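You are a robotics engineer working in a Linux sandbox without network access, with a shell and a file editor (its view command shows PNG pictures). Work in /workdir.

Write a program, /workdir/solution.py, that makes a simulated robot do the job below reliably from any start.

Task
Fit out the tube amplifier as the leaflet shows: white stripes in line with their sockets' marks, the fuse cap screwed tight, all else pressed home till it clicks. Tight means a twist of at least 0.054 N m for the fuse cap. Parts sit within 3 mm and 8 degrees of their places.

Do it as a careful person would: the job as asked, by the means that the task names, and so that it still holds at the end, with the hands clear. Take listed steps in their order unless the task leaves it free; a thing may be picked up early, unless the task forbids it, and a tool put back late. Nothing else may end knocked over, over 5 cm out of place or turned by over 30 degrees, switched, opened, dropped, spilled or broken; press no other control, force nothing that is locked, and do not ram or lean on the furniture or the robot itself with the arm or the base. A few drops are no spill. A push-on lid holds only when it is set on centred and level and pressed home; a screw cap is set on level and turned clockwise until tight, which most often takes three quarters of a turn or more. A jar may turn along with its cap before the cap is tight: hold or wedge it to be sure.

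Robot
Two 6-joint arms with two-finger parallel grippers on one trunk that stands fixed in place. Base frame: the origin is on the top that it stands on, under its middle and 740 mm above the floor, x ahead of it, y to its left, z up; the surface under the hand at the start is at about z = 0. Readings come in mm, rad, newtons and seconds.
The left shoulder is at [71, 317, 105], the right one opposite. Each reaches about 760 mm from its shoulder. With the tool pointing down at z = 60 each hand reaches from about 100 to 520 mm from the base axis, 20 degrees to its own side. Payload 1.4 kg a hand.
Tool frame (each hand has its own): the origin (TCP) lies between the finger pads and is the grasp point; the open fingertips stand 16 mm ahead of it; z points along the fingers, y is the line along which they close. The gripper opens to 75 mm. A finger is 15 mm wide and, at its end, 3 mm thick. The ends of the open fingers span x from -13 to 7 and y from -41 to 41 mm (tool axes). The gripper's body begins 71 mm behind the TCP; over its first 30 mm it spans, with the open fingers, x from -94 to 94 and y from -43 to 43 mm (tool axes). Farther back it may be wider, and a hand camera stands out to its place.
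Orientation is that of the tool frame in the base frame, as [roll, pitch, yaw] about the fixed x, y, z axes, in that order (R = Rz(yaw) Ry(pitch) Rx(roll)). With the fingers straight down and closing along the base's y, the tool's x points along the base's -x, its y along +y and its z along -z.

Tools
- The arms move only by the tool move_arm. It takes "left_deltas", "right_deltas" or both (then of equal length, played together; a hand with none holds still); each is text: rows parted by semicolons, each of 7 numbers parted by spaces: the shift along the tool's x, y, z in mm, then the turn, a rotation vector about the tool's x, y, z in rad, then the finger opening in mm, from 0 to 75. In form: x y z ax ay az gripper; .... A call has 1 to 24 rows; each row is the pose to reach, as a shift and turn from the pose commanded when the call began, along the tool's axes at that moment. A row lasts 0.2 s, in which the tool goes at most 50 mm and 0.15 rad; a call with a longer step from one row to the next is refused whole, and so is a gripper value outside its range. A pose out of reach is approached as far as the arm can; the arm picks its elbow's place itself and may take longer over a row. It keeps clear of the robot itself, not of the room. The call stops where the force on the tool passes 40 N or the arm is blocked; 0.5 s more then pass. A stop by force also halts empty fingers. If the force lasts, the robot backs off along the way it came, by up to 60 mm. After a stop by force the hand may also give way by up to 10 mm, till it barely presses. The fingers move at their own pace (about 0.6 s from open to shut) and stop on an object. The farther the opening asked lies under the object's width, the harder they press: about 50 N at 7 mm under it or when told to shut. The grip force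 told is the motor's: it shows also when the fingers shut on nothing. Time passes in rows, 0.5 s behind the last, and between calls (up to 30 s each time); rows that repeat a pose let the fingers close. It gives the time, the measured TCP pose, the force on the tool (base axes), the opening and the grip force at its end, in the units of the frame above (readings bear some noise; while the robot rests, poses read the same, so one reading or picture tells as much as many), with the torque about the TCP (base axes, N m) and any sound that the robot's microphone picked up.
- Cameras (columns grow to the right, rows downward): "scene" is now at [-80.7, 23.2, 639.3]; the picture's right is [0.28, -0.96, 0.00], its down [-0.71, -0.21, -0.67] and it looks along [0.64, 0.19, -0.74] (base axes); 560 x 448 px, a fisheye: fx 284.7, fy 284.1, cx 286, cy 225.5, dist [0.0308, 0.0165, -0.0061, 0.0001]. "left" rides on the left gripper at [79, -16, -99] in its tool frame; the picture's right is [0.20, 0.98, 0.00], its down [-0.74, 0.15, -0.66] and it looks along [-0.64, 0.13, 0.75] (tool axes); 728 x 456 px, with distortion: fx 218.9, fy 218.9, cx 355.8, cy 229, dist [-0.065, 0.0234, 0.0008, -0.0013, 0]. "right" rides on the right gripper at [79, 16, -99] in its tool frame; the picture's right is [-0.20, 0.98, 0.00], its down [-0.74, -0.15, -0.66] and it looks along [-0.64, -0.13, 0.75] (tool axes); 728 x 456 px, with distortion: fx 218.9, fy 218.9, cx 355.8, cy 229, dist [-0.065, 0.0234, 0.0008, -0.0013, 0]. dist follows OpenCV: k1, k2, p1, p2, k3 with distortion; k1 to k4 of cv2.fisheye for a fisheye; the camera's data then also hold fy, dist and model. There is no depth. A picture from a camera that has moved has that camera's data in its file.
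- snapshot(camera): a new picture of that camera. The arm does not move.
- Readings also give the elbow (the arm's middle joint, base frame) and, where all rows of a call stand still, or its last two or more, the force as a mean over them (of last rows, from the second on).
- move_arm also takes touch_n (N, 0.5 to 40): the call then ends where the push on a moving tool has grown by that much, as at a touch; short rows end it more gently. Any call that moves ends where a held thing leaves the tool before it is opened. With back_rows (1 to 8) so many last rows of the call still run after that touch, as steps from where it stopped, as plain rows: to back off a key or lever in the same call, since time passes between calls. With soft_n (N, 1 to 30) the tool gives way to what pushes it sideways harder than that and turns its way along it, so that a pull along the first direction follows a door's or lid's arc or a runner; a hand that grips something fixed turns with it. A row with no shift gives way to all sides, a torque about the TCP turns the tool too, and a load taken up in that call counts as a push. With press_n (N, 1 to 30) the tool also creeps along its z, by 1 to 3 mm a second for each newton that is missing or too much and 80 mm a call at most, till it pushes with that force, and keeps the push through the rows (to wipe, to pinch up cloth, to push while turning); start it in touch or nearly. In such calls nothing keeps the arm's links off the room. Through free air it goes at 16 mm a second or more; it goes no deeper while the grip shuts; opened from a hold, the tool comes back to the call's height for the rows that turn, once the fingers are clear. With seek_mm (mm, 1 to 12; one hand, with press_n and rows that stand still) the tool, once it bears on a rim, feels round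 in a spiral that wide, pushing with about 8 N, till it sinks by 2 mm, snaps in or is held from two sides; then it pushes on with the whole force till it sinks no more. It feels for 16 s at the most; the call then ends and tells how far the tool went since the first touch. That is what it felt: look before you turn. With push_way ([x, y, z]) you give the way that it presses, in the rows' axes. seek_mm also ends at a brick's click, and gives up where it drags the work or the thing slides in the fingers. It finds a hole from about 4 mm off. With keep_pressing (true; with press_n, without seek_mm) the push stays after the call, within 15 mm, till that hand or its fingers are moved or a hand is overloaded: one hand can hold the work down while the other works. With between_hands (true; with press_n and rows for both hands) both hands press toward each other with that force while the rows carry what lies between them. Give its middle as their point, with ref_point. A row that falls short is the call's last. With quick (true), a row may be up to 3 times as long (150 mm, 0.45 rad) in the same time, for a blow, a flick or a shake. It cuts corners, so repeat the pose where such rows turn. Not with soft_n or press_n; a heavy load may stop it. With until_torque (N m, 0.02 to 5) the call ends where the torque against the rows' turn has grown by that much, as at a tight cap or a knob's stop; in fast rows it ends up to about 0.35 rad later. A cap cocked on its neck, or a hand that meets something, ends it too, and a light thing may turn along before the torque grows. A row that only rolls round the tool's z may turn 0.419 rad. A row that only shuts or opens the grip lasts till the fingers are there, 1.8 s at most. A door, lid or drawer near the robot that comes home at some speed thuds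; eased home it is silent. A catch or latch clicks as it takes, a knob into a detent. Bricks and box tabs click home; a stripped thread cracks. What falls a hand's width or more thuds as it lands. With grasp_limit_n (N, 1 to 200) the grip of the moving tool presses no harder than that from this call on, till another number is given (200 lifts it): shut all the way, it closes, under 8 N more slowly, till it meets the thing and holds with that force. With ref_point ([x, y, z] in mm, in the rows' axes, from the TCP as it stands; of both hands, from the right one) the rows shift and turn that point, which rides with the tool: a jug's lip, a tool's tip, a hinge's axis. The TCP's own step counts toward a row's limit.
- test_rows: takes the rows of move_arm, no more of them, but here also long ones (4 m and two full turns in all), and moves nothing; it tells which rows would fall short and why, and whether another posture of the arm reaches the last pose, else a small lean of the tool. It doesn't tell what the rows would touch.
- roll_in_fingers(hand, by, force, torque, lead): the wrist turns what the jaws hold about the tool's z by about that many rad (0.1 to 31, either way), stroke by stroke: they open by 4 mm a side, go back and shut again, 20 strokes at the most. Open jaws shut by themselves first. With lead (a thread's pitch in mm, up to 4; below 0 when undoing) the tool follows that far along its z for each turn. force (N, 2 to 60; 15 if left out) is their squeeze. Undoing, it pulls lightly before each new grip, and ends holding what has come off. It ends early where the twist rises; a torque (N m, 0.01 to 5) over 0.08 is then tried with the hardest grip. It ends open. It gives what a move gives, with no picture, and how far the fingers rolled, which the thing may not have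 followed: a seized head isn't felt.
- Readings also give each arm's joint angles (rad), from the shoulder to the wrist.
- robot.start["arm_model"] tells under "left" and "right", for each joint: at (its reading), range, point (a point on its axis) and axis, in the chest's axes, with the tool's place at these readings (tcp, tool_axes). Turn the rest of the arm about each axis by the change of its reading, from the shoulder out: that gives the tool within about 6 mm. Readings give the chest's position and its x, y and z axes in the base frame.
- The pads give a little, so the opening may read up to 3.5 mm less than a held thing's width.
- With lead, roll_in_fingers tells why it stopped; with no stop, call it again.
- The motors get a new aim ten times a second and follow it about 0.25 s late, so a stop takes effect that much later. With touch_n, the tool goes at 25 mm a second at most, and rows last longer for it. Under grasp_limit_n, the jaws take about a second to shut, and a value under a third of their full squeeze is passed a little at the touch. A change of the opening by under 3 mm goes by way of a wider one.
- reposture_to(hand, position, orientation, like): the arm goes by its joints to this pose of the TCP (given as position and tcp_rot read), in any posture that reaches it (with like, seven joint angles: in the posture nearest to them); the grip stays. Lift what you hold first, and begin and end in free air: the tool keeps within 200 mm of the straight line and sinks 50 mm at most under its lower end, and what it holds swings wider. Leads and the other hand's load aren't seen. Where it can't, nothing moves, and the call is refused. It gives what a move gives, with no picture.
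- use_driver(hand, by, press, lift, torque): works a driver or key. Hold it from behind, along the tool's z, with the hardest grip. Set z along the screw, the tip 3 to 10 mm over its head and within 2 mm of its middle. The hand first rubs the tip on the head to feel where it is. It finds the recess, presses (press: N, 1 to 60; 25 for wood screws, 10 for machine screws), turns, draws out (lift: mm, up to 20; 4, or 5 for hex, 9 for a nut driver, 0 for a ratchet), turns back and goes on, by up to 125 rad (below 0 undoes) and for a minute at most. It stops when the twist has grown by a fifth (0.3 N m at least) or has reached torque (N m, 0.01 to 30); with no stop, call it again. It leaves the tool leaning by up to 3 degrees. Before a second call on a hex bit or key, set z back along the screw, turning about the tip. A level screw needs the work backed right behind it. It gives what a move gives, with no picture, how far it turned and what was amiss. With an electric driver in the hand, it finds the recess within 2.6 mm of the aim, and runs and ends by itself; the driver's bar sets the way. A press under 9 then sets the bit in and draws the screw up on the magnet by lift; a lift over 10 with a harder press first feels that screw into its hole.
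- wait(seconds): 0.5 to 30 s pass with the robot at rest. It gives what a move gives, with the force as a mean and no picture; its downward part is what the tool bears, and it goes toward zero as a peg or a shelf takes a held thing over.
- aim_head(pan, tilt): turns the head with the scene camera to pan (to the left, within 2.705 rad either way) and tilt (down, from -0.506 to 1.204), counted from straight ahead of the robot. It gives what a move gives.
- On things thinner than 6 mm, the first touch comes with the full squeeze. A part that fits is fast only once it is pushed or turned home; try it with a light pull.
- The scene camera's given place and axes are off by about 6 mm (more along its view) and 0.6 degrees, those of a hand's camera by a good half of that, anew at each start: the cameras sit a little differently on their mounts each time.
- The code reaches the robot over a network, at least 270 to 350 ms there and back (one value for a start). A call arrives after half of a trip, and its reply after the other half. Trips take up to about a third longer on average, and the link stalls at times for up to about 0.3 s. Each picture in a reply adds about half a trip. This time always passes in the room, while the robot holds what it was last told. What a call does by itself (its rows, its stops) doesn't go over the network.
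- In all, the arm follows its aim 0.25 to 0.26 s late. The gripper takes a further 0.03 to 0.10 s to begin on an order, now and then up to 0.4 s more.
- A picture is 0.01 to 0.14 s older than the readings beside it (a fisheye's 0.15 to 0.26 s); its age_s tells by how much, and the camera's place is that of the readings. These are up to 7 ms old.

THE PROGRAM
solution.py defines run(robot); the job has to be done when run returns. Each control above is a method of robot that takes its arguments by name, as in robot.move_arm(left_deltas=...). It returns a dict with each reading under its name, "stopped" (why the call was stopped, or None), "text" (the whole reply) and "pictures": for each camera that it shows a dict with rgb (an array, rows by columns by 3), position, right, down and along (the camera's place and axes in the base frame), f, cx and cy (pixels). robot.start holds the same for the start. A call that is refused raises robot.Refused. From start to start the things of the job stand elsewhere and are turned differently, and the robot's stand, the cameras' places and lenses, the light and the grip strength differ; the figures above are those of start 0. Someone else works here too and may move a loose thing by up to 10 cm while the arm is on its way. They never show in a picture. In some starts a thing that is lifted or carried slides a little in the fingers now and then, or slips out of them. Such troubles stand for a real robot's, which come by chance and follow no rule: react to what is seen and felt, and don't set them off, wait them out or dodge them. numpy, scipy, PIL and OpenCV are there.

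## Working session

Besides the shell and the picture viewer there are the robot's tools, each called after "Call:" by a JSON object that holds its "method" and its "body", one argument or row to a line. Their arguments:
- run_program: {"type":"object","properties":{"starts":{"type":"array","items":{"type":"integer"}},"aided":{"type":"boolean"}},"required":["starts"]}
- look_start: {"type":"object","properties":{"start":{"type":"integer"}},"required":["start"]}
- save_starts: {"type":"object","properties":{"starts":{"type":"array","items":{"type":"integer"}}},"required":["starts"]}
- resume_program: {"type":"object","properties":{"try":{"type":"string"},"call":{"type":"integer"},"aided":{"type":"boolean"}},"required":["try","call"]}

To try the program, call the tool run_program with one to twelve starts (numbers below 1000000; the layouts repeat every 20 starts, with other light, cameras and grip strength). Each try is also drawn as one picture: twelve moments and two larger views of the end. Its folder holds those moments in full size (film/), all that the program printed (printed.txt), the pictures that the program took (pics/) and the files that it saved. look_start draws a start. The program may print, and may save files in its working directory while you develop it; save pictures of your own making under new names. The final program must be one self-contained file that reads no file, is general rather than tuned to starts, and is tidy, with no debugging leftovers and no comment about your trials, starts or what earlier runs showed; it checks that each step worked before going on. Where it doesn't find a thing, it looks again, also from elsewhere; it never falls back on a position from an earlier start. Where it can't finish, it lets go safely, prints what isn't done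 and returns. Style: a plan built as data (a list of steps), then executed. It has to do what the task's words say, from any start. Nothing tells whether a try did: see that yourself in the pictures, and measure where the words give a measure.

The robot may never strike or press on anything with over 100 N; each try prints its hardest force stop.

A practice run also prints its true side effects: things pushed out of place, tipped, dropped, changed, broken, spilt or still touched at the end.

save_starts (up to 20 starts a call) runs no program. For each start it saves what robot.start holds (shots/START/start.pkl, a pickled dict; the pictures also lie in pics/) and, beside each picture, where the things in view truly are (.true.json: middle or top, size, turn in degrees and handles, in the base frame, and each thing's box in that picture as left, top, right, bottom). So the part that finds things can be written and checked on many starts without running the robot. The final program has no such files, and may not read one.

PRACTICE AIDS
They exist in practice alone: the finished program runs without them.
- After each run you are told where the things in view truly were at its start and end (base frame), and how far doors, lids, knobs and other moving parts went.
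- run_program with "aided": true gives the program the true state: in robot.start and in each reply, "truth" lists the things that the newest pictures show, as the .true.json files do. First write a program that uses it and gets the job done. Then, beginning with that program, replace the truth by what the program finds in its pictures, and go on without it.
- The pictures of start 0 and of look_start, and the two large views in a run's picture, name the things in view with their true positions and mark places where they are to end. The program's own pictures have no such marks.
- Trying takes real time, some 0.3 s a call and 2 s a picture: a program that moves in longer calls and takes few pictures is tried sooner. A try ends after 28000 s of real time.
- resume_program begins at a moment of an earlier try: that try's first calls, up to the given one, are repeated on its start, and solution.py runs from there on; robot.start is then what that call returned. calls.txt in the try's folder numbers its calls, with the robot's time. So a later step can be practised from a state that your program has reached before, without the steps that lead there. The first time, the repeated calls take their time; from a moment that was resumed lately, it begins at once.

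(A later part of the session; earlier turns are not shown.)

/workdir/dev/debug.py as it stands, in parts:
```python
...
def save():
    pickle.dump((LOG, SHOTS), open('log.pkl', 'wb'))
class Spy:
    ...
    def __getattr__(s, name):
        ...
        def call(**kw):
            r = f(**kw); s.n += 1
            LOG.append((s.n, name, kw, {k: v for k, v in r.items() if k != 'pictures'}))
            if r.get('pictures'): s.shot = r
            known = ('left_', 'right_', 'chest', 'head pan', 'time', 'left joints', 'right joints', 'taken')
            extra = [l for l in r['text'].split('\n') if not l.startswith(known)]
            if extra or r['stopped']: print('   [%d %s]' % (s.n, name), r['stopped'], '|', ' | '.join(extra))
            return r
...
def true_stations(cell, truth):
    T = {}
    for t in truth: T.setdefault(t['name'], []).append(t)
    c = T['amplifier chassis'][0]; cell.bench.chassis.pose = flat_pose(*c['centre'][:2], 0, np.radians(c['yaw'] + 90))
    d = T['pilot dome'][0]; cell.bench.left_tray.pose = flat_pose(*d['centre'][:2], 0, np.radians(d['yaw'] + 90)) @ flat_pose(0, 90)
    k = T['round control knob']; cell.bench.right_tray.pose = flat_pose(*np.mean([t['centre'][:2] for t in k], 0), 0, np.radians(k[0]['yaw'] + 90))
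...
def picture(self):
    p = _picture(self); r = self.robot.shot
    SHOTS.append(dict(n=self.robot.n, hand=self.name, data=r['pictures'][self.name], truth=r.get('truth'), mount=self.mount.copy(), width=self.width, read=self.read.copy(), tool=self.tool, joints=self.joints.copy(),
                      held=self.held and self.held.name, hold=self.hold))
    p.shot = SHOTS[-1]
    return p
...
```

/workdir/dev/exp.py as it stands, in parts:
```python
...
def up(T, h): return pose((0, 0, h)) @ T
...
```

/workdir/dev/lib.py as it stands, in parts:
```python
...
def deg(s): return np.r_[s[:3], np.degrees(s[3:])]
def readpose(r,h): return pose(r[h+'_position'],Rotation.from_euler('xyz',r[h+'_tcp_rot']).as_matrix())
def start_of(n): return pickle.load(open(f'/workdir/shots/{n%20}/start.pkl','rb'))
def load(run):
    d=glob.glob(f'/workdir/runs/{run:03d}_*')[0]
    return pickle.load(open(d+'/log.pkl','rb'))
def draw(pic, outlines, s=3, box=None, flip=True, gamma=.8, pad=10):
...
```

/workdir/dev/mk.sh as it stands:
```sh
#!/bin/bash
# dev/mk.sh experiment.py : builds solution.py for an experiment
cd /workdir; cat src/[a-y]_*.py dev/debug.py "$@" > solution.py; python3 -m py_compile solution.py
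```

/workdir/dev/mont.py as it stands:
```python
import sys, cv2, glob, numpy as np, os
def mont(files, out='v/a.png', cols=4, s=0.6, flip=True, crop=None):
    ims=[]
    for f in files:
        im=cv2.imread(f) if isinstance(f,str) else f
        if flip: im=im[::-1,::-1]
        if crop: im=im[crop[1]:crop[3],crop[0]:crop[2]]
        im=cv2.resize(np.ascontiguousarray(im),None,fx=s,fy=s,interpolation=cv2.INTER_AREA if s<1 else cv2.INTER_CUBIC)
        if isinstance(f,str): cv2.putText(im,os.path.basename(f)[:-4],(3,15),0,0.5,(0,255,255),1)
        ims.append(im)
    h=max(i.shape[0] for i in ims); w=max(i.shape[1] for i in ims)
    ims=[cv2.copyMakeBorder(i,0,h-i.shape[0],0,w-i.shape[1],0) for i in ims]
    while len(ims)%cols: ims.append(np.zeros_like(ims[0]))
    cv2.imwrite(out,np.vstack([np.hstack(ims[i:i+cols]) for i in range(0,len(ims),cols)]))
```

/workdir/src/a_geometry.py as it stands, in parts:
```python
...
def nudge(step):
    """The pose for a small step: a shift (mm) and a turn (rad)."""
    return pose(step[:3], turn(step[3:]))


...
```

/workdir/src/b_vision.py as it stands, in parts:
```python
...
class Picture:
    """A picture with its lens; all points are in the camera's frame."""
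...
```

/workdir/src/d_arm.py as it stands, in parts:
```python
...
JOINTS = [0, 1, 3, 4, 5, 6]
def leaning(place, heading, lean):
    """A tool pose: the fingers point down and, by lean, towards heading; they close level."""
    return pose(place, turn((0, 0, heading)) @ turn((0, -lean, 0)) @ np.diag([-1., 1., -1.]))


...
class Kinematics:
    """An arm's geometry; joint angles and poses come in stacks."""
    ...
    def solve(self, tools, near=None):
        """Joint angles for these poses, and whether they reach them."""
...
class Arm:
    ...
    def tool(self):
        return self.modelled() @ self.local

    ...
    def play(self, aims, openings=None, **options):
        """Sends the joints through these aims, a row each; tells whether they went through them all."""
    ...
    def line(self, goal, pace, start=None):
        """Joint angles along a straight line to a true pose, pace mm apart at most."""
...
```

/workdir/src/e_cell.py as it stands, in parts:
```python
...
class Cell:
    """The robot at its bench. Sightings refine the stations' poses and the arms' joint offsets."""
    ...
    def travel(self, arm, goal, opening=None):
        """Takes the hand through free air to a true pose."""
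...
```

View /workdir/runs/007_start7/film.png

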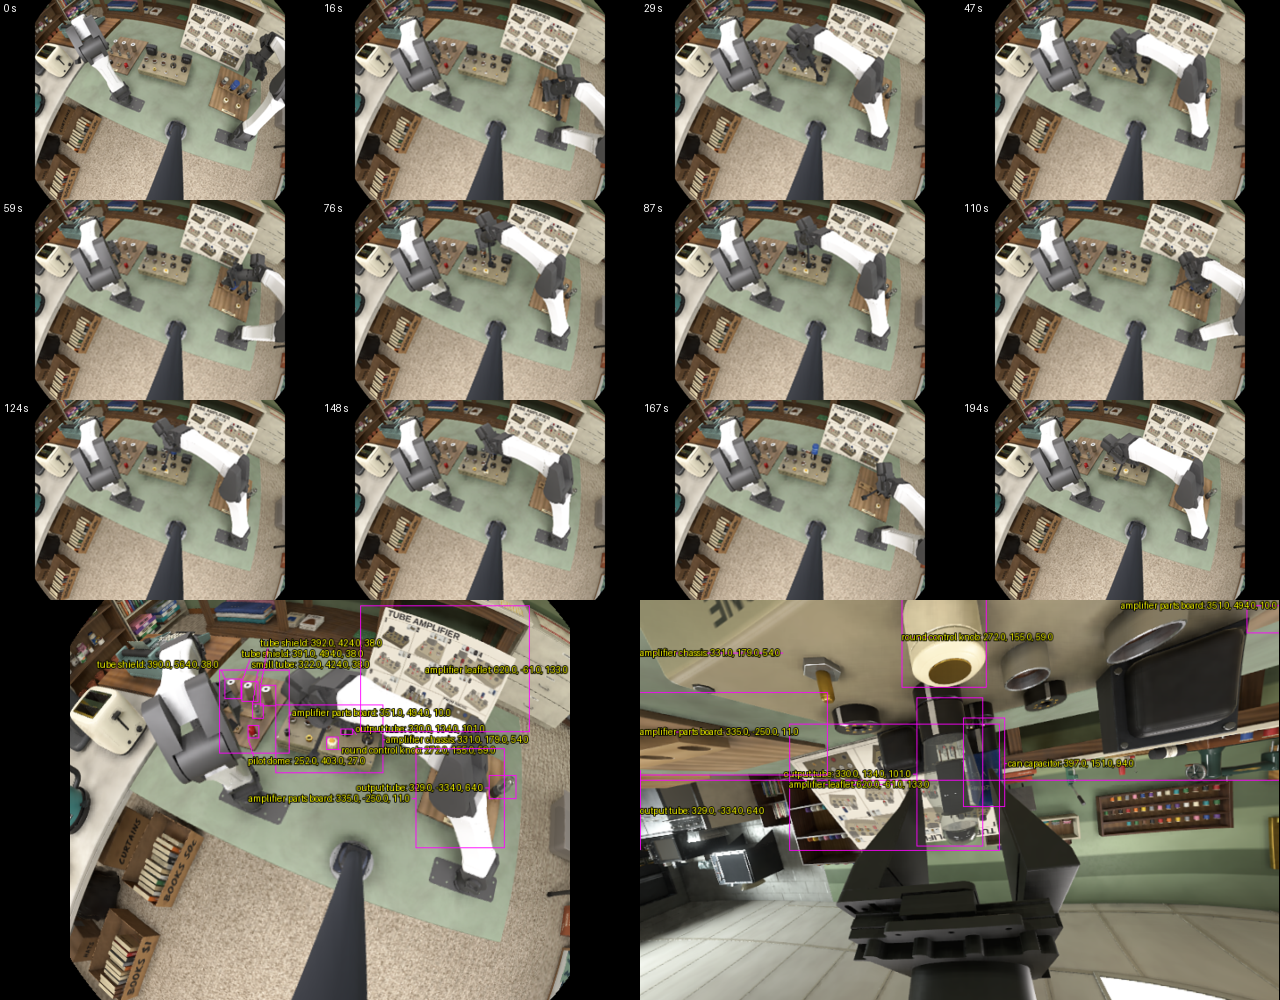

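```bash
cd /workdir; cat > dev/t4.py <<'EOF'
exec(open('dev/lib.py').read())
from scipy.optimize import least_squares
LOG,SH=load(7); st=start_of(7); h='right'
kin=Kinematics(st['arm_model'][h],np.array(st['chest position']))
T0=readpose(st,h); rel=np.eye(4); D=[]
for n,name,kw,r in LOG:
    if h+'_deltas' in kw:
        rows=np.array([x.split() for x in kw[h+'_deltas'].split(';')],float)
        path=[rel@nudge(x[:6]) for x in rows]; rel=path[-1]
        q=kin.solve(readpose(r,h),np.array(r[h+'_joint angles'])[JOINTS])[0][0]
        D.append((n,rel,q,path,np.array(r[h+'_ft_force']),np.array(r[h+'_torque']),r[h+'_grip_width']))
free=[k for k,d in enumerate(D) if not (28<=d[0]<=33 or 57<=d[0]<=66 or 92<=d[0]<=101 or d[0]>=127)]
Q=np.array([d[2] for d in D])
def lags(x): return np.array([kin.solve(T0@nudge(x)@d[1],d[2])[0][0]-d[2] for d in D])
x=least_squares(lambda x:(lags(x*[1,1,1,.01,.01,.01])[free]).ravel()*1000,np.zeros(6),diff_step=None,x_scale=1,jac='3-point',max_nfev=5).x*[1,1,1,.01,.01,.01]
print(deg(x)); L=lags(x)
np.set_printoptions(precision=1,suppress=True,linewidth=200)
for k,d in enumerate(D[:75]):
    print(d[0],' ' if k in free else '*','lag',1000*L[k],'moved',1000*(Q[k]-Q[k-1]),'F',d[4],(d[5]*10).round(1))
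EOF
python3 dev/t4.py
```

```text
[ 0.47 -0.09  0.58  0.13  0.23 -0.03]
3   lag [-3.7 -5.6  8.  -1.3  1.5 -0.1] moved [ -247.3  -808.1   799.    147.1  -910.2 -1289.7] F [0.4 1.  1.4] [ 0.5  0.3 -0.3]
5   lag [-5.5  3.9  0.4 10.5  3.9  1.4] moved [-594.4 -442.9  268.6  111.5   13.    61.2] F [0.  1.  0.4] [ 0.  -0.5 -0.1]
7   lag [ -1.2  -0.3   4.5   2.8  -5.7 -12.3] moved [  87.1  140.   336.9 -617.7  -26.9 -113.2] F [1.2 1.4 2. ] [-0.3  0.1 -0.1]
9   lag [-6.8  2.1  1.9  3.1 -6.3 -0.4] moved [-43.7  35.6   6.5  -0.8 -57.4  13.8] F [1.4 0.6 0.4] [-0.1  0.6 -0.4]
10   lag [-2.9  1.4  7.7 -3.5 -1.2  2.4] moved [ -9.5  28.3  58.8 -85.5  -6.    9. ] F [2.2 2.8 1.1] [-1.   0.1  0.5]
12   lag [-0.9  4.4  4.3 -2.1  4.2  4.4] moved [  3.4   7.1  24.  -32.9   2.8   9. ] F [3.6 0.8 1.1] [0.2 0.4 0.9]
13   lag [-3.2  7.2  1.2 -0.1  1.7 -2.5] moved [ 4.4  0.3 -0.4 -0.7  7.9  9. ] F [ 0.4 -0.2  0.9] [0.5 0.1 0.7]
14   lag [-3.2  6.   1.7  0.9 -3.9 -7.3] moved [ 0.   1.2 -0.5 -1.1  5.5  4.8] F [0.  0.1 0.3] [-0.1  0.3  0. ]
16   lag [ 0.5  0.6 -7.7  8.5 -2.8 -3.7] moved [ -3.7 -32.3 -89.9 129.4  -1.1  -3.5] F [-0.5  0.4 -1.4] [-0.3 -0.1 -0.4]
18   lag [ -2.4  16.7 -12.    4.   -2.8  -2.6] moved [  723.3  1138.9 -1593.9   436.2    65.1   166.5] F [-1.1  1.  -0.1] [-0.1 -0.1 -0.2]
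20   lag [ -4.2   1.5  -9.8   3.9 -10.1  -0.5] moved [-22.9  -8.2  68.3 -57.6  -6.5  -9.3] F [0.8 2.3 1.3] [-0.4  0.2 -0.2]
21   lag [-4.  -6.9 -0.4 -2.5 -6.8  0.9] moved [ -2.   -6.7  -7.3   6.3 -10.7   0.7] F [-4.2 -6.3 -2.8] [ 0.1 -0.2  0.1]
23   lag [-2.4 -5.1  3.4 -1.2 -5.  -0.2] moved [ -3.7 -12.1  24.8 -24.    0.4   1.6] F [4.7 9.3 2.4] [-0.5  0.4 -0.5]
24   lag [-3.6 -2.6  3.5 -4.2 -4.7 -3.3] moved [ 2.9 -0.7  3.7  4.1  1.5  2.1] F [3.7 6.5 1.8] [-0.5  0.3  0.2]
25   lag [-0.2 -2.3  4.8 -7.1 -3.  -3. ] moved [-4.7  2.3 -1.3  0.1 -1.3 -3.4] F [1.8 2.  0.7] [-0.4  0.2 -0.1]
26   lag [ 0.6 -0.4  3.1 -7.3 -3.2  1.5] moved [ 2.6 -1.7  3.1 -2.8  1.8 -4.2] F [ 0.2 -0.6 -0.2] [0.4 0.2 0.1]
28 * lag [-1.6 -3.7  7.8 -9.3 -1.5  0.3] moved [  2.2  -3.4  39.1 -35.   -1.7   1.2] F [0.6 2.4 0.9] [0.2 0.3 0.1]
29 * lag [  0.   -5.8  17.5 -16.9  -1.3   0.9] moved [ -1.6  -2.4  30.2 -27.7  -0.2  -0.5] F [1.9 2.9 2.8] [-0.4  0.  -0.2]
30 * lag [ -0.9   8.3  17.4 -20.9  -2.1   0.6] moved [  0.9 -17.   36.8 -29.9   0.8   0.4] F [0.4 1.7 3.6] [-1.5  1.2  0.3]
32 * lag [-0.8  0.9  3.3 -0.3 -2.9 -0.5] moved [ 1.4  0.1 -1.4  1.2  0.5  1.3] F [-0.9 -2.  -0.8] [-0.4  2.1 -0.3]
33 * lag [ 0.5  1.  -2.7  4.9 -0.4  0.7] moved [-1.3 -0.1  6.1 -5.3 -2.6 -1.2] F [0.3 1.5 0.2] [0.2 0.2 0.2]
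34   lag [  1.   13.3 -17.   13.1   0.9   1.4] moved [  -0.6   15.7 -164.1  142.2   -1.3   -0.9] F [-1.6 -2.4 -1.9] [ 0.3  0.2 -0.1]
36   lag [ 6.9 -0.1 -8.2  4.3  0.3  5.4] moved [-950.7 -950.9 1268.3 -405.6 -673.8 -959.7] F [2.6 0.9 1.3] [-0.2  0.1 -0.5]
38   lag [  7.    7.1 -12.7   4.1   3.   11.2] moved [ 6.  12.  -0.8 -4.3  5.4  6.6] F [ 0.  -0.7  0. ] [0.2 0.3 0.3]
39   lag [  3.8   8.5 -13.2   6.2   4.5   6.4] moved [ 3.3  5.9 -4.1 -2.3  1.1 10.7] F [-4.4 -0.1 -2.8] [ 0.5 -0.5 -0.2]
40   lag [ 1.2  1.3  5.2 -2.9  4.4  0.2] moved [  -0.8   40.3  115.7 -154.9    1.6    1.2] F [0.3 0.5 1.8] [-0.1  0.7 -0.1]
42   lag [ 2.3  1.   4.5 -2.3  6.4  0.7] moved [  1.1  -0.5  38.7 -36.2   5.8  -2.5] F [ 1.6 -0.9  2.1] [ 0.   0.5 -0.3]
43   lag [ 3.5  0.1  5.9 -3.3  3.8  2.3] moved [-1.2  0.9 -1.3  1.   2.6 -1.6] F [ 0.  -0.1  1. ] [-0.4  0.3 -0.3]
45   lag [ 1.5 -7.9 -1.4 -1.4  4.2  3.1] moved [  2.2 -21.6 -89.6 124.4  -0.3  -0.6] F [-0.9 -0.1 -3.7] [ 0.5 -1.   0.6]
47   lag [ 0.3 12.4 -8.5  3.2 -2.6  6.4] moved [  866.5  1036.5 -1564.1   206.5   860.8  1096.9] F [0.9 0.8 0. ] [0.3 0.1 0.1]
49   lag [  1.8 -11.7   5.7 -10.6  -4.7   6.2] moved [ -4.5 -12.7 116.8 -86.9  -0.6  11.7] F [-2.7 -5.4 -2.6] [ 0.2 -1.   0.3]
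50   lag [  0.4 -11.8   7.4  -9.6  -6.6   4.4] moved [  2.8 -24.2  12.8 -15.1  -0.1   1.5] F [3.4 4.4 1.6] [-0.7  0.3 -0.3]
52   lag [ 0.9 -2.2 -9.2  2.7 -8.6  5.5] moved [ -2.9 -15.3  40.8 -28.2  -1.9  -1.4] F [ 6.8 10.1  2.6] [-0.7 -0.1 -0.4]
53   lag [ -0.8   4.3 -11.3   1.8 -10.6   4.6] moved [  2.2   3.1 -14.4  13.1  -0.1   2.1] F [-3.2 -4.7 -3. ] [ 0.2 -0.3 -0.2]
54   lag [-0.4  0.8  3.6 -5.1 -9.8  1.6] moved [ -2.    9.9 -17.1   6.   -2.8   1.9] F [-5.4 -9.7 -3.8] [ 0.5 -0.6 -0.6]
55   lag [ 0.5 -0.4 -3.4  2.3 -7.1  2.7] moved [ -0.5  -2.3  21.9 -14.2  -1.8  -4. ] F [-5.  -8.4 -3.4] [ 0.2 -0.8  0.5]
57 * lag [-2.  -4.5 23.3  2.3 -8.5  2.2] moved [  2.6  -7.3  26.2 -41.5   1.4   0.5] F [0.9 1.5 2. ] [-0.4  0.1 -0.2]
58 * lag [-0.7  8.1 19.1 15.5 -6.2  3. ] moved [ -1.3 -20.8  51.1 -51.9  -2.3  -0.8] F [1.2 2.4 2.8] [-0.7  0.3  0.2]
59 * lag [-1.4 13.1 28.3 22.2 -7.2  2. ] moved [  0.7 -10.7  33.  -43.1   1.    1.1] F [1.8 2.6 3.9] [-0.8  0.3  0.2]
60 * lag [-0.1 21.7 23.4 38.5 -6.6  3.1] moved [ -1.3 -12.3  43.3 -50.9  -0.5  -1.1] F [0.2 1.6 2.5] [ 0.1 -0.6  0. ]
61 * lag [-0.2 15.3 35.9 32.4 -6.7  3. ] moved [  0.1   4.6  22.6 -27.2   0.1   0.1] F [1.8 2.6 4.5] [-0.4  0.4  0.1]
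62 * lag [-1.4 33.8 23.3 55.3 -7.7  2.4] moved [  1.3 -18.7  52.4 -62.5   1.    0.6] F [0.6 1.7 5.1] [-0.7  0.4  0.2]
63 * lag [-1.3 45.4 24.  69.9 -8.   2.2] moved [ -0.1  -9.6  35.4 -52.7   0.4   0.2] F [-0.7  1.6  6. ] [-0.5  0.6  0.2]
65 * lag [ 0.5  2.2  3.3  5.8 -2.9 -0.9] moved [ 0.1 -1.1 -1.1 -4.7  1.4  2.6] F [-1.3 -3.2 -1.7] [ 0.3 -0.4  0.2]
66 * lag [ 0.4  2.7  5.9 -3.8 -1.3  0.4] moved [ 0.1 -0.5 -2.6  9.7 -1.6 -1.3] F [-1.  -2.  -1.3] [ 0.  -0.2  0.1]
67   lag [ 0.9  5.9  7.5 -3.1 -1.7  0.2] moved [  -0.7   48.1 -301.7  248.     0.2    0.1] F [-0.3 -0.1 -1.4] [ 0.7 -0.2  0.1]
69   lag [ -3.3  -4.4  12.1 -10.4   3.1  -4.4] moved [-426.  -875.9 1268.4  424.4  656.3 1220.6] F [1.2 0.6 1. ] [-0.4  0.5  0.3]
71   lag [ 1.9  0.8  4.2  2.7  3.8 -1.8] moved [ -6.   -1.9  33.9 -43.2   3.1 -17.9] F [1.7 3.  2. ] [-0.1  0.2 -0.6]
72   lag [ 4.3  2.7 -0.7  2.3  4.4 -0.6] moved [ 2.8  3.3 -3.  13.4  0.1  1.4] F [-1.9 -2.5 -1.1] [0.3 0.1 0.1]
73   lag [3.7 0.7 4.4 2.7 3.1 4.6] moved [   3.    34.1  107.7 -148.7    1.8   -3.9] F [2.2 2.4 0. ] [ 0.9  0.2 -0.1]
75   lag [ 2.8  9.8  2.5 -1.4  5.9  9. ] moved [  6.    2.1  21.4 -15.    1.5   9.5] F [ 0.4 -0.1  1.2] [ 0.2  0.5 -0.2]
76   lag [ 1.9  7.3 -0.2 -5.5  4.3  2.9] moved [ 0.1 11.7  0.9 -0.   4.4 10.6] F [ 0.   0.4 -0.1] [ 0.2 -0.1  0.1]
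77   lag [  2.5   0.6   4.4 -11.1   4.7  -3.7] moved [-1.6  4.2 -7.4  1.6 -2.   0.4] F [-0.5 -1.6 -0.2] [0.2 0.1 0.4]
78   lag [ 0.1  2.4  2.6 -8.5 -0.3 -3.8] moved [ 2.3 -1.7  1.7 -2.6  5.   0.1] F [ 0.4  0.3 -0.6] [-0.2  0.  -0.1]
80   lag [ 1.9 -8.2 -7.   2.2 -0.4 -5.7] moved [ -1.8 -19.4 -83.4 112.2   0.1   1.8] F [ 2.4  1.3 -1.1] [ 0.1 -0.8  0. ]
82   lag [  0.5 -15.2   8.7 -13.6   0.6   1.5] moved [  469.2   805.5 -1233.4   -74.6  -196.5  -706.7] F [ 1.2  1.4 -1. ] [-0.3  0.1  0.1]
84   lag [ -2.5 -14.3   5.8 -14.    2.   -1.4] moved [ -0.2 -43.4 106.1 -93.9   1.1   4. ] F [2.8 6.2 1.9] [-0.5  0.6  0.7]
85   lag [ -3.5 -11.7  -2.  -11.7   3.1  -3.3] moved [-2.  -1.6  5.  -2.8  0.2 -1. ] F [-0.6  0.7 -0.1] [-0.1  0.  -0.1]
87   lag [ -1.5 -10.6   3.2 -15.1   5.7  -2.9] moved [-4.8  1.5  1.8 -7.4 -1.4 -1. ] F [0.2 2.3 0.5] [ 0.   0.2 -0.3]
88   lag [-1.2 -7.8 -2.2 -8.2  6.2 -4. ] moved [  1.7  -1.6  10.6 -10.2   2.1   1.5] F [1.8 3.1 0.6] [-0.1  0.2 -0.1]
89   lag [-1.6 -4.7 -4.7 -7.8  7.8 -0.4] moved [ 0.6 -0.2 -2.9  6.4 -1.2 -4.8] F [-1.  -1.7 -1.6] [0.3 0.  0.4]
90   lag [-2.  -1.  -8.9 -1.   7.3  2.1] moved [ 0.  -0.6  1.7 -6.4  2.2  1.2] F [ 0.3  0.2 -0.5] [-0.2 -0.1  0.3]
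92 * lag [ -1.3   5.1 -13.9   1.9   5.7   0.8] moved [ -0.7 -11.6  46.2 -38.8   1.6   1.4] F [-3.6 -6.6 -2.6] [ 0.7 -0.2 -0.3]
93 * lag [-1.4 14.1 -2.  -9.5  6.7  3.6] moved [  0.2 -12.6  26.2 -22.9  -1.   -2.8] F [-0.9  2.   2.4] [-0.4  1.   0. ]
94 * lag [ -4.   25.4   2.1 -15.5  -1.1   2.9] moved [  2.7 -13.3  31.  -27.2   7.8   0.6] F [-1.5 -0.6  3.8] [-0.6  1.4  0. ]
95 * lag [ -4.2  32.7   8.  -10.2 -15.    7.8] moved [  0.2  -7.9  26.8 -37.3  13.9  -4.8] F [-0.9  0.5  5.2] [-1.   1.7  0.2]
96 * lag [ -5.8  37.3  20.6 -15.3 -28.5  14.1] moved [  1.6  -3.9  17.9 -26.2  13.5  -6.3] F [-2.6 -0.8  6.1] [-1.7  1.3  0.2]
97 * lag [ -3.7  45.7  15.6   1.7 -42.3  16.5] moved [ -2.1  -5.7  40.3 -54.8  13.9  -2.3] F [-0.9 -1.5  5.3] [-1.6  1.4  0.1]
98 * lag [  0.4  51.9  19.   17.2 -54.9  15.4] moved [ -4.1  -1.9  28.9 -52.1  12.7   1.1] F [-0.6 -2.6  6.4] [-2.   1.   0.4]
100 * lag [ 3.1  5.4 -0.9  6.3 -8.9  1.4] moved [-2.4 -4.   1.9 -3.5  7.   0.6] F [2.8 4.  0.3] [-0.6 -0.8 -1.1]
101 * lag [ 1.2  4.5 -3.8  8.2 -8.3  2.3] moved [ 1.9  0.9  2.9 -1.8 -0.6 -0.9] F [ 0.3 -0.1  0.4] [ 0.   0.  -0.2]
102   lag [  0.8  15.4 -13.6   8.7  -7.1   3.2] moved [   0.1    8.1 -214.5  204.6   -1.3   -1.1] F [-1.2 -4.3 -1.2] [ 0.2 -0.4 -0.2]
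104   lag [ 2.2  0.  -3.2 17.2  8.8  8.9] moved [ -630.1 -1070.6  1291.7   -38.     85.    177.1] F [0.2 0.9 2.7] [-0.1  0.8  0.1]
106   lag [ 0.   4.7  0.2 10.4  2.8  6.3] moved [ 3.6  7.1  5.4  9.1 20.1 12.9] F [-0.4 -0.4  1. ] [0.1 0.3 0. ]
107   lag [-0.6  1.   2.1  3.4 -2.4 -1.2] moved [-1.5  8.5  1.4  0.2 -0.6  4.9] F [-0.5 -0.8  0.6] [-0.4  0.   0.2]
```

```bash
cd /workdir; python3 - <<'EOF'
s=open('dev/debug.py').read()
s=s.replace("            r = f(**kw); s.n += 1\n","            t0 = time.time(); r = f(**kw); s.n += 1; r['wall'] = (t0, time.time(), time.process_time())\n")
open('dev/debug.py','w').write(s)
EOF
cat > dev/e6.py <<'EOF'
def run(robot):
    try:
        robot = Spy(robot); cell = Cell(robot); true_stations(cell, robot.start['truth']); R = cell.right
        np.set_printoptions(precision=1)
        def show(tag, q0): print(tag, 'lag', 1000 * (R.aim - R.joints), 'moved', 1000 * (R.joints - q0), R.read[:3, 3], 'F', np.array(R.reply['right_ft_force']), R.force, 't %.1f wall %.1f' % (R.reply['time'], R.reply['wall'][1] - R.reply['wall'][0]))
        def do(tag, aims): q0 = R.joints.copy(); R.play(list(aims)); show(tag, q0)
        cell.travel(R, leaning((385, 210, 190), np.radians(45), np.radians(47)), 40); show('there', R.joints)
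        do('rest', [R.aim]); do('rest', [R.aim] * 3); do('rest', [R.aim] * 3)
        way = np.array([1, 1, 1, -1, 1, 1.])
        for d in (10, 10, 5, -5, -5, -5, -10, -10, 5, 5, 5, 10):
            do('step %d' % d, list(np.linspace(R.aim, R.aim + way * d / 1000, 3)[1:]) + [R.aim + way * d / 1000] * 3)
        for amp in (20, 20, 12, 12, 30):
            a = R.aim.copy(); do('dither %d' % amp, [a + way * amp / 1000 * k * (1 if amp != 12 else -1) for k in (1, -.85, .7, -.55, .4, -.25, .12, 0, 0)])
        do('rest', [R.aim] * 3)
        for h in (-8, -8, -3, -3, 3, 3, -2, -2):
            goal = up(R.tool, h); lag = R.aim - R.joints; q = [x + lag for x in R.line(goal, 2.)]; do('down %d' % h, q + [q[-1]] * 3); print('    miss', R.tool[:3, 3] - goal[:3, 3])
        t = time.time(); R.picture(); print('picture wall', time.time() - t)
    finally:
        save()
EOF
dev/mk.sh dev/exp.py dev/e6.py
```

```text
(no output)
```

Call:
{"method": "run_program", "body": {
  "starts": [7,2],
  "aided": true
}}

```text
start 7: the program crashed; ended at 0 s after 0 calls; force stops 0; side effects: none; picture: runs/008_start7/film.png
truly, at the start (base frame, mm): amplifier chassis middle [331.0, 179.0, 54.0], turned -86.0 degrees; glass fuse middle [250.0, 583.0, 24.0], turned -89.0 degrees; fuse cap middle [251.0, 523.0, 20.0], turned -89.0 degrees; pilot dome middle [252.0, 403.0, 27.0], turned -89.0 degrees; round control knob middle [253.0, -204.0, 18.0], turned -94.0 degrees; round control knob middle [248.0, -284.0, 18.0], turned -94.0 degrees; small tube middle [320.0, 564.0, 38.0], turned -89.0 degrees; small tube middle [321.0, 494.0, 38.0], turned -89.0 degrees; small tube middle [322.0, 424.0, 38.0], turned -89.0 degrees; tube shield middle [390.0, 564.0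, 38.0], turned -89.0 degrees; tube shield middle [391.0, 494.0, 38.0], turned -89.0 degrees; tube shield middle [392.0, 424.0, 38.0], turned -89.0 degrees; rectifier tube middle [341.0, -165.0, 54.0], turned -59.0 degrees; can capacitor middle [337.0, -225.0, 54.0], turned -144.0 degrees; output tube middle [333.0, -280.0, 64.0], turned -119.0 degrees; output tube middle [329.0, -334.0, 64.0], turned -34.0 degrees
truly, at the end (base frame, mm): amplifier chassis middle [331.0, 179.0, 54.0], turned -86.0 degrees; glass fuse middle [250.0, 583.0, 24.0], turned -89.0 degrees; fuse cap middle [251.0, 523.0, 20.0], turned -89.0 degrees; pilot dome middle [252.0, 403.0, 27.0], turned -89.0 degrees; round control knob middle [253.0, -204.0, 18.0], turned -94.0 degrees; round control knob middle [248.0, -284.0, 18.0], turned -94.0 degrees; small tube middle [320.0, 564.0, 38.0], turned -89.0 degrees; small tube middle [321.0, 494.0, 38.0], turned -89.0 degrees; small tube middle [322.0, 424.0, 38.0], turned -89.0 degrees; tube shield middle [390.0, 564.0, 38.0], turned -89.0 degrees; tube shield middle [391.0, 494.0, 38.0], turned -89.0 degrees; tube shield middle [392.0, 424.0, 38.0], turned -89.0 degrees; rectifier tube middle [341.0, -165.0, 54.0], turned -59.0 degrees; can capacitor middle [337.0, -225.0, 54.0], turned -144.0 degrees; output tube middle [333.0, -280.0, 64.0], turned -119.0 degrees; output tube middle [329.0, -334.0, 64.0], turned -34.0 degrees
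Traceback (most recent call last):
  File "solution.py", line 995, in run
    cell.travel(R, leaning((385, 210, 190), np.radians(45), np.radians(47)), 40); show('there', R.joints)
    ~~~~~~~~~~~^^^^^^^^^^^^^^^^^^^^^^^^^^^^^^^^^^^^^^^^^^^^^^^^^^^^^^^^^^^^^^^^^
  File "solution.py", line 837, in travel
    raise Trouble('out of the %s hand\'s reach' % arm.name)
<run_path>.Trouble: out of the right hand's reach

start 2: the program crashed; ended at 0 s after 0 calls; force stops 0; side effects: none; picture: runs/008_start2/film.png
truly, at the start (base frame, mm): amplifier chassis middle [315.0, 152.0, 54.0], turned -80.0 degrees; glass fuse middle [201.0, 570.0, 24.0], turned -89.0 degrees; pilot bulb middle [203.0, 450.0, 22.0], turned -89.0 degrees; fuse cap middle [202.0, 510.0, 20.0], turned -89.0 degrees; pilot dome middle [204.0, 390.0, 27.0], turned -89.0 degrees; round control knob middle [211.0, -193.0, 18.0], turned -89.0 degrees; round control knob middle [212.0, -273.0, 18.0], turned -89.0 degrees; small tube middle [272.0, 551.0, 38.0], turned -89.0 degrees; small tube middle [273.0, 481.0, 38.0], turned -89.0 degrees; small tube middle [274.0, 411.0, 38.0], turned -89.0 degrees; tube shield middle [342.0, 552.0, 38.0], turned -89.0 degrees; tube shield middle [343.0, 482.0, 38.0], turned -89.0 degrees; tube shield middle [344.0, 412.0, 38.0], turned -89.0 degrees; rectifier tube middle [295.0, -147.0, 54.0], turned -54.0 degrees; can capacitor middle [296.0, -207.0, 54.0], turned -139.0 degrees; output tube middle [297.0, -262.0, 64.0], turned -114.0 degrees
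truly, at the end (base frame, mm): amplifier chassis middle [315.0, 152.0, 54.0], turned -80.0 degrees; glass fuse middle [201.0, 570.0, 24.0], turned -89.0 degrees; pilot bulb middle [203.0, 450.0, 22.0], turned -89.0 degrees; fuse cap middle [202.0, 510.0, 20.0], turned -89.0 degrees; pilot dome middle [204.0, 390.0, 27.0], turned -89.0 degrees; round control knob middle [211.0, -193.0, 18.0], turned -89.0 degrees; round control knob middle [212.0, -273.0, 18.0], turned -89.0 degrees; small tube middle [272.0, 551.0, 38.0], turned -89.0 degrees; small tube middle [273.0, 481.0, 38.0], turned -89.0 degrees; small tube middle [274.0, 411.0, 38.0], turned -89.0 degrees; tube shield middle [342.0, 552.0, 38.0], turned -89.0 degrees; tube shield middle [343.0, 482.0, 38.0], turned -89.0 degrees; tube shield middle [344.0, 412.0, 38.0], turned -89.0 degrees; rectifier tube middle [295.0, -147.0, 54.0], turned -54.0 degrees; can capacitor middle [296.0, -207.0, 54.0], turned -139.0 degrees; output tube middle [297.0, -262.0, 64.0], turned -114.0 degrees
Traceback (most recent call last):
  File "solution.py", line 995, in run
    cell.travel(R, leaning((385, 210, 190), np.radians(45), np.radians(47)), 40); show('there', R.joints)
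    ~~~~~~~~~~~^^^^^^^^^^^^^^^^^^^^^^^^^^^^^^^^^^^^^^^^^^^^^^^^^^^^^^^^^^^^^^^^^
  File "solution.py", line 837, in travel
    raise Trouble('out of the %s hand\'s reach' % arm.name)
<run_path>.Trouble: out of the right hand's reach
```

```bash
cd /workdir; cat runs/008*/printed.txt runs/009*/printed.txt | cut -c1-200
```

```text
Traceback (most recent call last):
  File "solution.py", line 995, in run
    cell.travel(R, leaning((385, 210, 190), np.radians(45), np.radians(47)), 40); show('there', R.joints)
    ~~~~~~~~~~~^^^^^^^^^^^^^^^^^^^^^^^^^^^^^^^^^^^^^^^^^^^^^^^^^^^^^^^^^^^^^^^^^
  File "solution.py", line 837, in travel
    raise Trouble('out of the %s hand\'s reach' % arm.name)
<run_path>.Trouble: out of the right hand's reach
Traceback (most recent call last):
  File "solution.py", line 995, in run
    cell.travel(R, leaning((385, 210, 190), np.radians(45), np.radians(47)), 40); show('there', R.joints)
    ~~~~~~~~~~~^^^^^^^^^^^^^^^^^^^^^^^^^^^^^^^^^^^^^^^^^^^^^^^^^^^^^^^^^^^^^^^^^
  File "solution.py", line 837, in travel
    raise Trouble('out of the %s hand\'s reach' % arm.name)
<run_path>.Trouble: out of the right hand's reachcat: 'runs/009*/printed.txt': No such file or directory
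```

```bash
cd /workdir; sed -i 's/leaning((385, 210, 190), np.radians(45), np.radians(47))/leaning((365, 180, 170), np.radians(50), np.radians(50))/' dev/e6.py; dev/mk.sh dev/exp.py dev/e6.py
```

```text
(no output)
```

Call:
{"method": "run_program", "body": {
  "starts": [7,2],
  "aided": true
}}

```text
start 7: the program crashed; ended at 41 s after 21 calls; force stops 0; side effects: none; picture: runs/009_start7/film.png
truly, at the start (base frame, mm): amplifier chassis middle [331.0, 179.0, 54.0], turned -86.0 degrees; glass fuse middle [250.0, 583.0, 24.0], turned -89.0 degrees; fuse cap middle [251.0, 523.0, 20.0], turned -89.0 degrees; pilot dome middle [252.0, 403.0, 27.0], turned -89.0 degrees; round control knob middle [253.0, -204.0, 18.0], turned -94.0 degrees; round control knob middle [248.0, -284.0, 18.0], turned -94.0 degrees; small tube middle [320.0, 564.0, 38.0], turned -89.0 degrees; small tube middle [321.0, 494.0, 38.0], turned -89.0 degrees; small tube middle [322.0, 424.0, 38.0], turned -89.0 degrees; tube shield middle [390.0, 564.0, 38.0], turned -89.0 degrees; tube shield middle [391.0, 494.0, 38.0], turned -89.0 degrees; tube shield middle [392.0, 424.0, 38.0], turned -89.0 degrees; rectifier tube middle [341.0, -165.0, 54.0], turned -59.0 degrees; can capacitor middle [337.0, -225.0, 54.0], turned -144.0 degrees; output tube middle [333.0, -280.0, 64.0], turned -119.0 degrees; output tube middle [329.0, -334.0, 64.0], turned -34.0 degrees
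truly, at the end (base frame, mm): amplifier chassis middle [331.0, 179.0, 54.0], turned -86.0 degrees; glass fuse middle [250.0, 583.0, 24.0], turned -89.0 degrees; pilot bulb middle [251.0, 463.0, 22.0], turned -89.0 degrees; fuse cap middle [251.0, 523.0, 20.0], turned -89.0 degrees; pilot dome middle [252.0, 403.0, 27.0], turned -89.0 degrees; round control knob middle [253.0, -204.0, 18.0], turned -94.0 degrees; small tube middle [320.0, 564.0, 38.0], turned -89.0 degrees; small tube middle [321.0, 494.0, 38.0], turned -89.0 degrees; small tube middle [322.0, 424.0, 38.0], turned -89.0 degrees; tube shield middle [390.0, 564.0, 38.0], turned -89.0 degrees; tube shield middle [391.0, 494.0, 38.0], turned -89.0 degrees; tube shield middle [392.0, 424.0, 38.0], turned -89.0 degrees; rectifier tube middle [341.0, -165.0, 54.0], turned -59.0 degrees; can capacitor middle [337.0, -225.0, 54.0], turned -144.0 degrees; amplifier parts board middle [351.0, 494.0, 10.0], turned -89.0 degrees; toaster browning dial middle [130.0, 832.0, 38.0], turned to 100.0 degrees (shut 0.0, open 250.0)
truly, parts that move: toaster browning dial turns from 0 (shut) to 250 (open) degrees: 100 at the start, 100 to 100 on the way, 100 at the end
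.8] t 24.4 wall 2.3
step 5 lag [ 1.4  1.1 -7.1  2.4  1.1  4.9] moved [  2.8  -4.5  17.5 -10.8   0.9  -0.5] [365.3 178.9 168.1] F [-0.2 -0.6 -0.8] [-0.3 -1.1 -0.9] t 26.3 wall 1.7
step 5 lag [ 2.5  4.6 -0.1  3.9  6.   9.6] moved [ 3.9  1.5 -2.1 -6.6  0.1  0.4] [364.3 181.5 169.1] F [0.6 0.  0.4] [0.7 0.6 1.1] t 28.1 wall 1.5
step 10 lag [ 1.2  8.9 -7.3  5.2  3.1  3.7] moved [ 11.4   5.7  17.2 -11.3  13.   15.9] [359.9 183.9 160.9] F [0.4 0.1 0.9] [0.5 0.  0.7] t 29.9 wall 2.2
dither 20 lag [-2.  -4.5  6.  -2.2 -1.  -0.7] moved [  3.2  13.4 -13.3   7.5   4.1   4.4] [359.5 185.9 157.8] F [-1.5 -1.5 -0.9] [-1.5 -1.5 -0.9] t 32.6 wall 1.7
dither 20 lag [ 2.  -7.3  4.4 -2.9 -1.2 -2. ] moved [-4.   2.8  1.6  0.7  0.1  1.3] [361.3 184.5 155.5] F [-2.9 -5.2 -2.6] [-2.9 -5.2 -2.6] t 35.4 wall 2.9
dither 12 lag [ 0.2 -2.7  0.  -0.1 -1.1  0.5] moved [ 1.8 -4.6  4.4 -2.9 -0.1 -2.5] [360.3 184.6 156.7] F [ 0.  -0.6  0.5] [ 0.  -0.6  0.5] t 38.2 wall 3.4
dither 12 lag [-0.2 -0.   1.5  0.8 -1.3 -1.1] moved [ 0.4 -2.7 -1.5 -0.9  0.2  1.6] [360.2 185.  158.9] F [-0.7  0.5 -0.7] [-0.7  0.5 -0.7] t 40.8 wall 2.5
Traceback (most recent call last):
  File "solution.py", line 1001, in run
    a = R.aim.copy(); do('dither %d' % amp, [a + way * amp / 1000 * k * (1 if amp != 12 else -1) for k in (1, -.85, .7, -.55, .4, -.25, .12, 0, 0)])
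                      ~~^^^^^^^^^^^^^^^^^^^^^^^^^^^^^^^^^^^^^^^^^^^^^^^^^^^^^^^^^^^^^^^^^^^^^^^^^^^^^^^^^^^^^^^^^^^^^^^^^^^^^^^^^^^^^^^^^^^^^^^^^^^^
  File "solution.py", line 994, in do
    def do(tag, aims): q0 = R.joints.copy(); R.play(list(aims)); show(tag, q0)
                                             ~~~~~~^^^^^^^^^^^^
  File "solution.py", line 685, in play
    self.note(self.robot.move_arm(**{self.name + '_deltas': text}, **options))
              ~~~~~~~~~~~~~~~~~~~^^^^^^^^^^^^^^^^^^^^^^^^^^^^^^^^^^^^^^^^^^^^
  File "solution.py", line 867, in call
    t0 = time.time(); r = f(**kw); s.n += 1; r['wall'] = (t0, time.time(), time.process_time())
                          ~^^^^^^
Refused: row 2 steps farther than a row can; nothing moved

start 2: the program crashed; ended at 42 s after 21 calls; force stops 0; side effects: none; picture: runs/009_start2/film.png
truly, at the start (base frame, mm): amplifier chassis middle [315.0, 152.0, 54.0], turned -80.0 degrees; glass fuse middle [201.0, 570.0, 24.0], turned -89.0 degrees; pilot bulb middle [203.0, 450.0, 22.0], turned -89.0 degrees; fuse cap middle [202.0, 510.0, 20.0], turned -89.0 degrees; pilot dome middle [204.0, 390.0, 27.0], turned -89.0 degrees; round control knob middle [211.0, -193.0, 18.0], turned -89.0 degrees; round control knob middle [212.0, -273.0, 18.0], turned -89.0 degrees; small tube middle [272.0, 551.0, 38.0], turned -89.0 degrees; small tube middle [273.0, 481.0, 38.0], turned -89.0 degrees; small tube middle [274.0, 411.0, 38.0], turned -89.0 degrees; tube shield middle [342.0, 552.0, 38.0], turned -89.0 degrees; tube shield middle [343.0, 482.0, 38.0], turned -89.0 degrees; tube shield middle [344.0, 412.0, 38.0], turned -89.0 degrees; rectifier tube middle [295.0, -147.0, 54.0],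 turned -54.0 degrees; can capacitor middle [296.0, -207.0, 54.0], turned -139.0 degrees; output tube middle [297.0, -262.0, 64.0], turned -114.0 degrees
truly, at the end (base frame, mm): amplifier chassis middle [315.0, 152.0, 54.0], turned -80.0 degrees; glass fuse middle [201.0, 570.0, 24.0], turned -89.0 degrees; pilot bulb middle [203.0, 450.0, 22.0], turned -89.0 degrees; fuse cap middle [202.0, 510.0, 20.0], turned -89.0 degrees; pilot dome middle [204.0, 390.0, 27.0], turned -89.0 degrees; round control knob middle [211.0, -193.0, 18.0], turned -89.0 degrees; round control knob middle [212.0, -273.0, 18.0], turned -89.0 degrees; small tube middle [272.0, 551.0, 38.0], turned -89.0 degrees; small tube middle [273.0, 481.0, 38.0], turned -89.0 degrees; small tube middle [274.0, 411.0, 38.0], turned -89.0 degrees; tube shield middle [342.0, 552.0, 38.0], turned -89.0 degrees; tube shield middle [343.0, 482.0, 38.0], turned -89.0 degrees; tube shield middle [344.0, 412.0, 38.0], turned -89.0 degrees; rectifier tube middle [295.0, -147.0, 54.0], turned -54.0 degrees; can capacitor middle [296.0, -207.0, 54.0], turned -139.0 degrees; amplifier parts board middle [303.0, 482.0, 10.0], turned -89.0 degrees
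3 wall 2.8
step 5 lag [ 3.8 -0.7 13.6 -7.   5.4  1.9] moved [ 4.3 -0.4  3.9 -7.1  3.9  1.7] [366.6 180.  174. ] F [0.1 0.2 0.4] [ 0.2 -0.3  0.7] t 27.2 wall 1.5
step 5 lag [  1.2  -1.   14.4 -10.6   0.7   2.3] moved [ 7.6  5.3  4.2 -1.4  9.7  4.6] [364.1 181.5 169.7] F [ 0.6 -0.5  0.2] [ 0.  -0.9  0.1] t 29.1 wall 1.5
step 10 lag [ 3.3  8.1 -1.1  1.2  5.6  5.3] moved [  7.9   0.9  25.5 -21.8   5.1   7. ] [360.8 183.7 162.3] F [-2.1 -1.8 -0.8] [-1.4 -3.1 -0.8] t 31.0 wall 2.2
dither 20 lag [ 3.  -0.7  1.1 -0.5  4.2  2. ] moved [ 0.3  8.8 -2.1  1.6  1.4  3.2] [361.  184.2 158.1] F [-1.7 -1.3 -0.4] [-1.7 -1.3 -0.4] t 33.7 wall 2.0
dither 20 lag [ 0.5 -4.3  0.9 -1.2  0.6 -0.2] moved [2.5 3.6 0.1 0.8 3.6 2.3] [360.2 184.7 156. ] F [2.4 4.2 0.1] [2.4 4.2 0.1] t 36.4 wall 2.6
dither 12 lag [  0.6  -9.1  15.  -12.4   1.6  -1.7] moved [ -0.1   4.8 -14.1  11.1  -1.    1.5] [360.3 185.2 157.3] F [ 0.8  0.3 -0.1] [ 0.8  0.3 -0.1] t 39.1 wall 3.6
dither 12 lag [  1.   -6.4  18.6 -14.6   1.7  -1.6] moved [-0.4 -2.7 -3.6  2.2 -0.1 -0.2] [360.5 185.1 159.9] F [-0.1 -0.1  0.1] [-0.1 -0.1  0.1] t 41.8 wall 2.6
Traceback (most recent call last):
  File "solution.py", line 1001, in run
    a = R.aim.copy(); do('dither %d' % amp, [a + way * amp / 1000 * k * (1 if amp != 12 else -1) for k in (1, -.85, .7, -.55, .4, -.25, .12, 0, 0)])
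                      ~~^^^^^^^^^^^^^^^^^^^^^^^^^^^^^^^^^^^^^^^^^^^^^^^^^^^^^^^^^^^^^^^^^^^^^^^^^^^^^^^^^^^^^^^^^^^^^^^^^^^^^^^^^^^^^^^^^^^^^^^^^^^^
  File "solution.py", line 994, in do
    def do(tag, aims): q0 = R.joints.copy(); R.play(list(aims)); show(tag, q0)
                                             ~~~~~~^^^^^^^^^^^^
  File "solution.py", line 685, in play
    self.note(self.robot.move_arm(**{self.name + '_deltas': text}, **options))
              ~~~~~~~~~~~~~~~~~~~^^^^^^^^^^^^^^^^^^^^^^^^^^^^^^^^^^^^^^^^^^^^
  File "solution.py", line 867, in call
    t0 = time.time(); r = f(**kw); s.n += 1; r['wall'] = (t0, time.time(), time.process_time())
                          ~^^^^^^
Refused: row 2 steps farther than a row can; nothing moved
```

```bash
cd /workdir; cat runs/009*2/printed.txt | cut -c1-200 | head -22
```

```text
there lag [  1.2  -6.2  14.  -13.2   3.6   1.4] moved [0. 0. 0. 0. 0. 0.] [365.2 180.  170.2] F [-4.1 -7.2 -3.8] [-4.1 -7.2 -3.8] t 4.2 wall 2.9
rest lag [  1.6  -5.7  14.1 -13.7   3.9   1.7] moved [-0.4 -0.5 -0.   0.5 -0.3 -0.3] [365.3 179.8 170.4] F [-1.2 -2.  -0.3] [-0.8 -1.4 -0.4] t 5.2 wall 0.8
rest lag [  1.6  -5.7  14.1 -13.7   3.9   1.7] moved [0. 0. 0. 0. 0. 0.] [365.3 179.8 170.4] F [-0.7 -1.3 -0.5] [-0.7 -1.7 -0.4] t 6.7 wall 2.6
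rest lag [  1.5  -6.2  15.3 -14.4   3.8   1.6] moved [ 0.1  0.5 -1.2  0.7  0.1  0.1] [365.3 179.9 170.5] F [-0.9 -1.2 -0.3] [-0.8 -1.7 -0.4] t 8.2 wall 1.2
step 10 lag [ 3.3 -2.5  9.4 -4.9  7.4 -1.2] moved [  8.2   6.3  15.9 -19.5   6.4  12.8] [362.6 183.5 163.7] F [-0.5 -0.6 -0.4] [ 0.1 -0.3  0.1] t 10.1 wall 1.6
step 10 lag [ 3.6  3.5  5.  -1.3 10.6  4.4] moved [  9.7   4.1  14.4 -13.6   6.8   4.4] [358.9 186.3 157.8] F [-0.9  0.  -0.1] [-0.7 -1.5 -0.3] t 12.0 wall 1.2
step 5 lag [  2.9  -3.1  14.8 -10.7   7.5   4.1] moved [ 5.8 11.6 -4.9  4.4  8.1  5.3] [357.3 187.9 152.8] F [-0.2 -1.2 -0.5] [-0.3 -1.1 -0.2] t 13.9 wall 2.4
step -5 lag [ 0.6 -5.7  7.7 -7.   3.  -0.6] moved [-2.7 -2.5  2.1  1.3 -0.5 -0.3] [358.2 186.5 153.1] F [ 0.4  0.3 -0.4] [ 0.   0.5 -0.2] t 15.8 wall 1.3
step -5 lag [ -2.3 -10.6  16.5 -11.7  -1.4  -2.2] moved [ -2.2  -0.1 -13.8   9.7  -0.6  -3.3] [359.5 186.2 157.2] F [ 0.  -0.1 -0.9] [0.5 0.9 0.1] t 17.6 wall 1.4
step -5 lag [ 0.4 -8.1  0.3  2.4 -3.3 -6. ] moved [-7.7 -7.5 11.2 -9.1 -3.1 -1.2] [362.6 183.7 158.2] F [ 0.5  0.2 -0.9] [-0.2  0.5 -0.2] t 19.5 wall 2.1
step -10 lag [  0.5 -14.5   9.2  -3.5  -0.8  -9.9] moved [-10.1  -3.5 -18.9  15.9 -12.5  -6.1] [365.9 181.5 165.2] F [ 0.2 -0.2 -0.7] [ 0.1  0.8 -0.5] t 21.4 wall 1.7
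step -10 lag [-0.2 -8.5 -0.8  4.3 -4.3 -8.9] moved [ -9.3 -16.1   0.    2.2  -6.5 -11. ] [369.1 177.7 173.6] F [0.7 0.8 0.4] [1.8 3.1 0.7] t 23.4 wall 1.4
step 5 lag [ 3.1 -6.1 12.5 -9.1  4.3 -1.5] moved [ 1.7  2.6 -8.3  8.4 -3.6 -2.4] [367.8 178.4 174.2] F [-0.3 -2.3 -0.5] [-1.3 -2.2 -1.1] t 25.3 wall 2.8
step 5 lag [ 3.8 -0.7 13.6 -7.   5.4  1.9] moved [ 4.3 -0.4  3.9 -7.1  3.9  1.7] [366.6 180.  174. ] F [0.1 0.2 0.4] [ 0.2 -0.3  0.7] t 27.2 wall 1.5
step 5 lag [  1.2  -1.   14.4 -10.6   0.7   2.3] moved [ 7.6  5.3  4.2 -1.4  9.7  4.6] [364.1 181.5 169.7] F [ 0.6 -0.5  0.2] [ 0.  -0.9  0.1] t 29.1 wall 1.5
step 10 lag [ 3.3  8.1 -1.1  1.2  5.6  5.3] moved [  7.9   0.9  25.5 -21.8   5.1   7. ] [360.8 183.7 162.3] F [-2.1 -1.8 -0.8] [-1.4 -3.1 -0.8] t 31.0 wall 2.2
dither 20 lag [ 3.  -0.7  1.1 -0.5  4.2  2. ] moved [ 0.3  8.8 -2.1  1.6  1.4  3.2] [361.  184.2 158.1] F [-1.7 -1.3 -0.4] [-1.7 -1.3 -0.4] t 33.7 wall 2.0
dither 20 lag [ 0.5 -4.3  0.9 -1.2  0.6 -0.2] moved [2.5 3.6 0.1 0.8 3.6 2.3] [360.2 184.7 156. ] F [2.4 4.2 0.1] [2.4 4.2 0.1] t 36.4 wall 2.6
dither 12 lag [  0.6  -9.1  15.  -12.4   1.6  -1.7] moved [ -0.1   4.8 -14.1  11.1  -1.    1.5] [360.3 185.2 157.3] F [ 0.8  0.3 -0.1] [ 0.8  0.3 -0.1] t 39.1 wall 3.6
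dither 12 lag [  1.   -6.4  18.6 -14.6   1.7  -1.6] moved [-0.4 -2.7 -3.6  2.2 -0.1 -0.2] [360.5 185.1 159.9] F [-0.1 -0.1  0.1] [-0.1 -0.1  0.1] t 41.8 wall 2.6
Traceback (most recent call last):
```

```bash
cd /workdir; cat > dev/t5.py <<'EOF'
exec(open('dev/lib.py').read())
LOG,SH=load(int(sys.argv[1])); ns=[int(x) for x in sys.argv[2].split(',')]; s=float(sys.argv[3]) if len(sys.argv)>3 else 1
box=eval(sys.argv[4]) if len(sys.argv)>4 else (0,0,728,456); cols=int(sys.argv[5]) if len(sys.argv)>5 else 2
ims=[]
for sh in SH:
    if sh['n'] in ns:
        pic=Picture(sh['data']); im=draw(pic,[],s=s,box=box); cv2.putText(im,'%d %s'%(sh['n'],sh.get('tag','')),(3,15),0,0.5,(0,255,255),1); ims.append(im)
mont(ims,'v/a.png',cols,1,False)
EOF
python3 dev/t5.py 7 44,56,79,91,114,126 2.2 "(200,20,520,260)" 2
```

```text
(no output)
```

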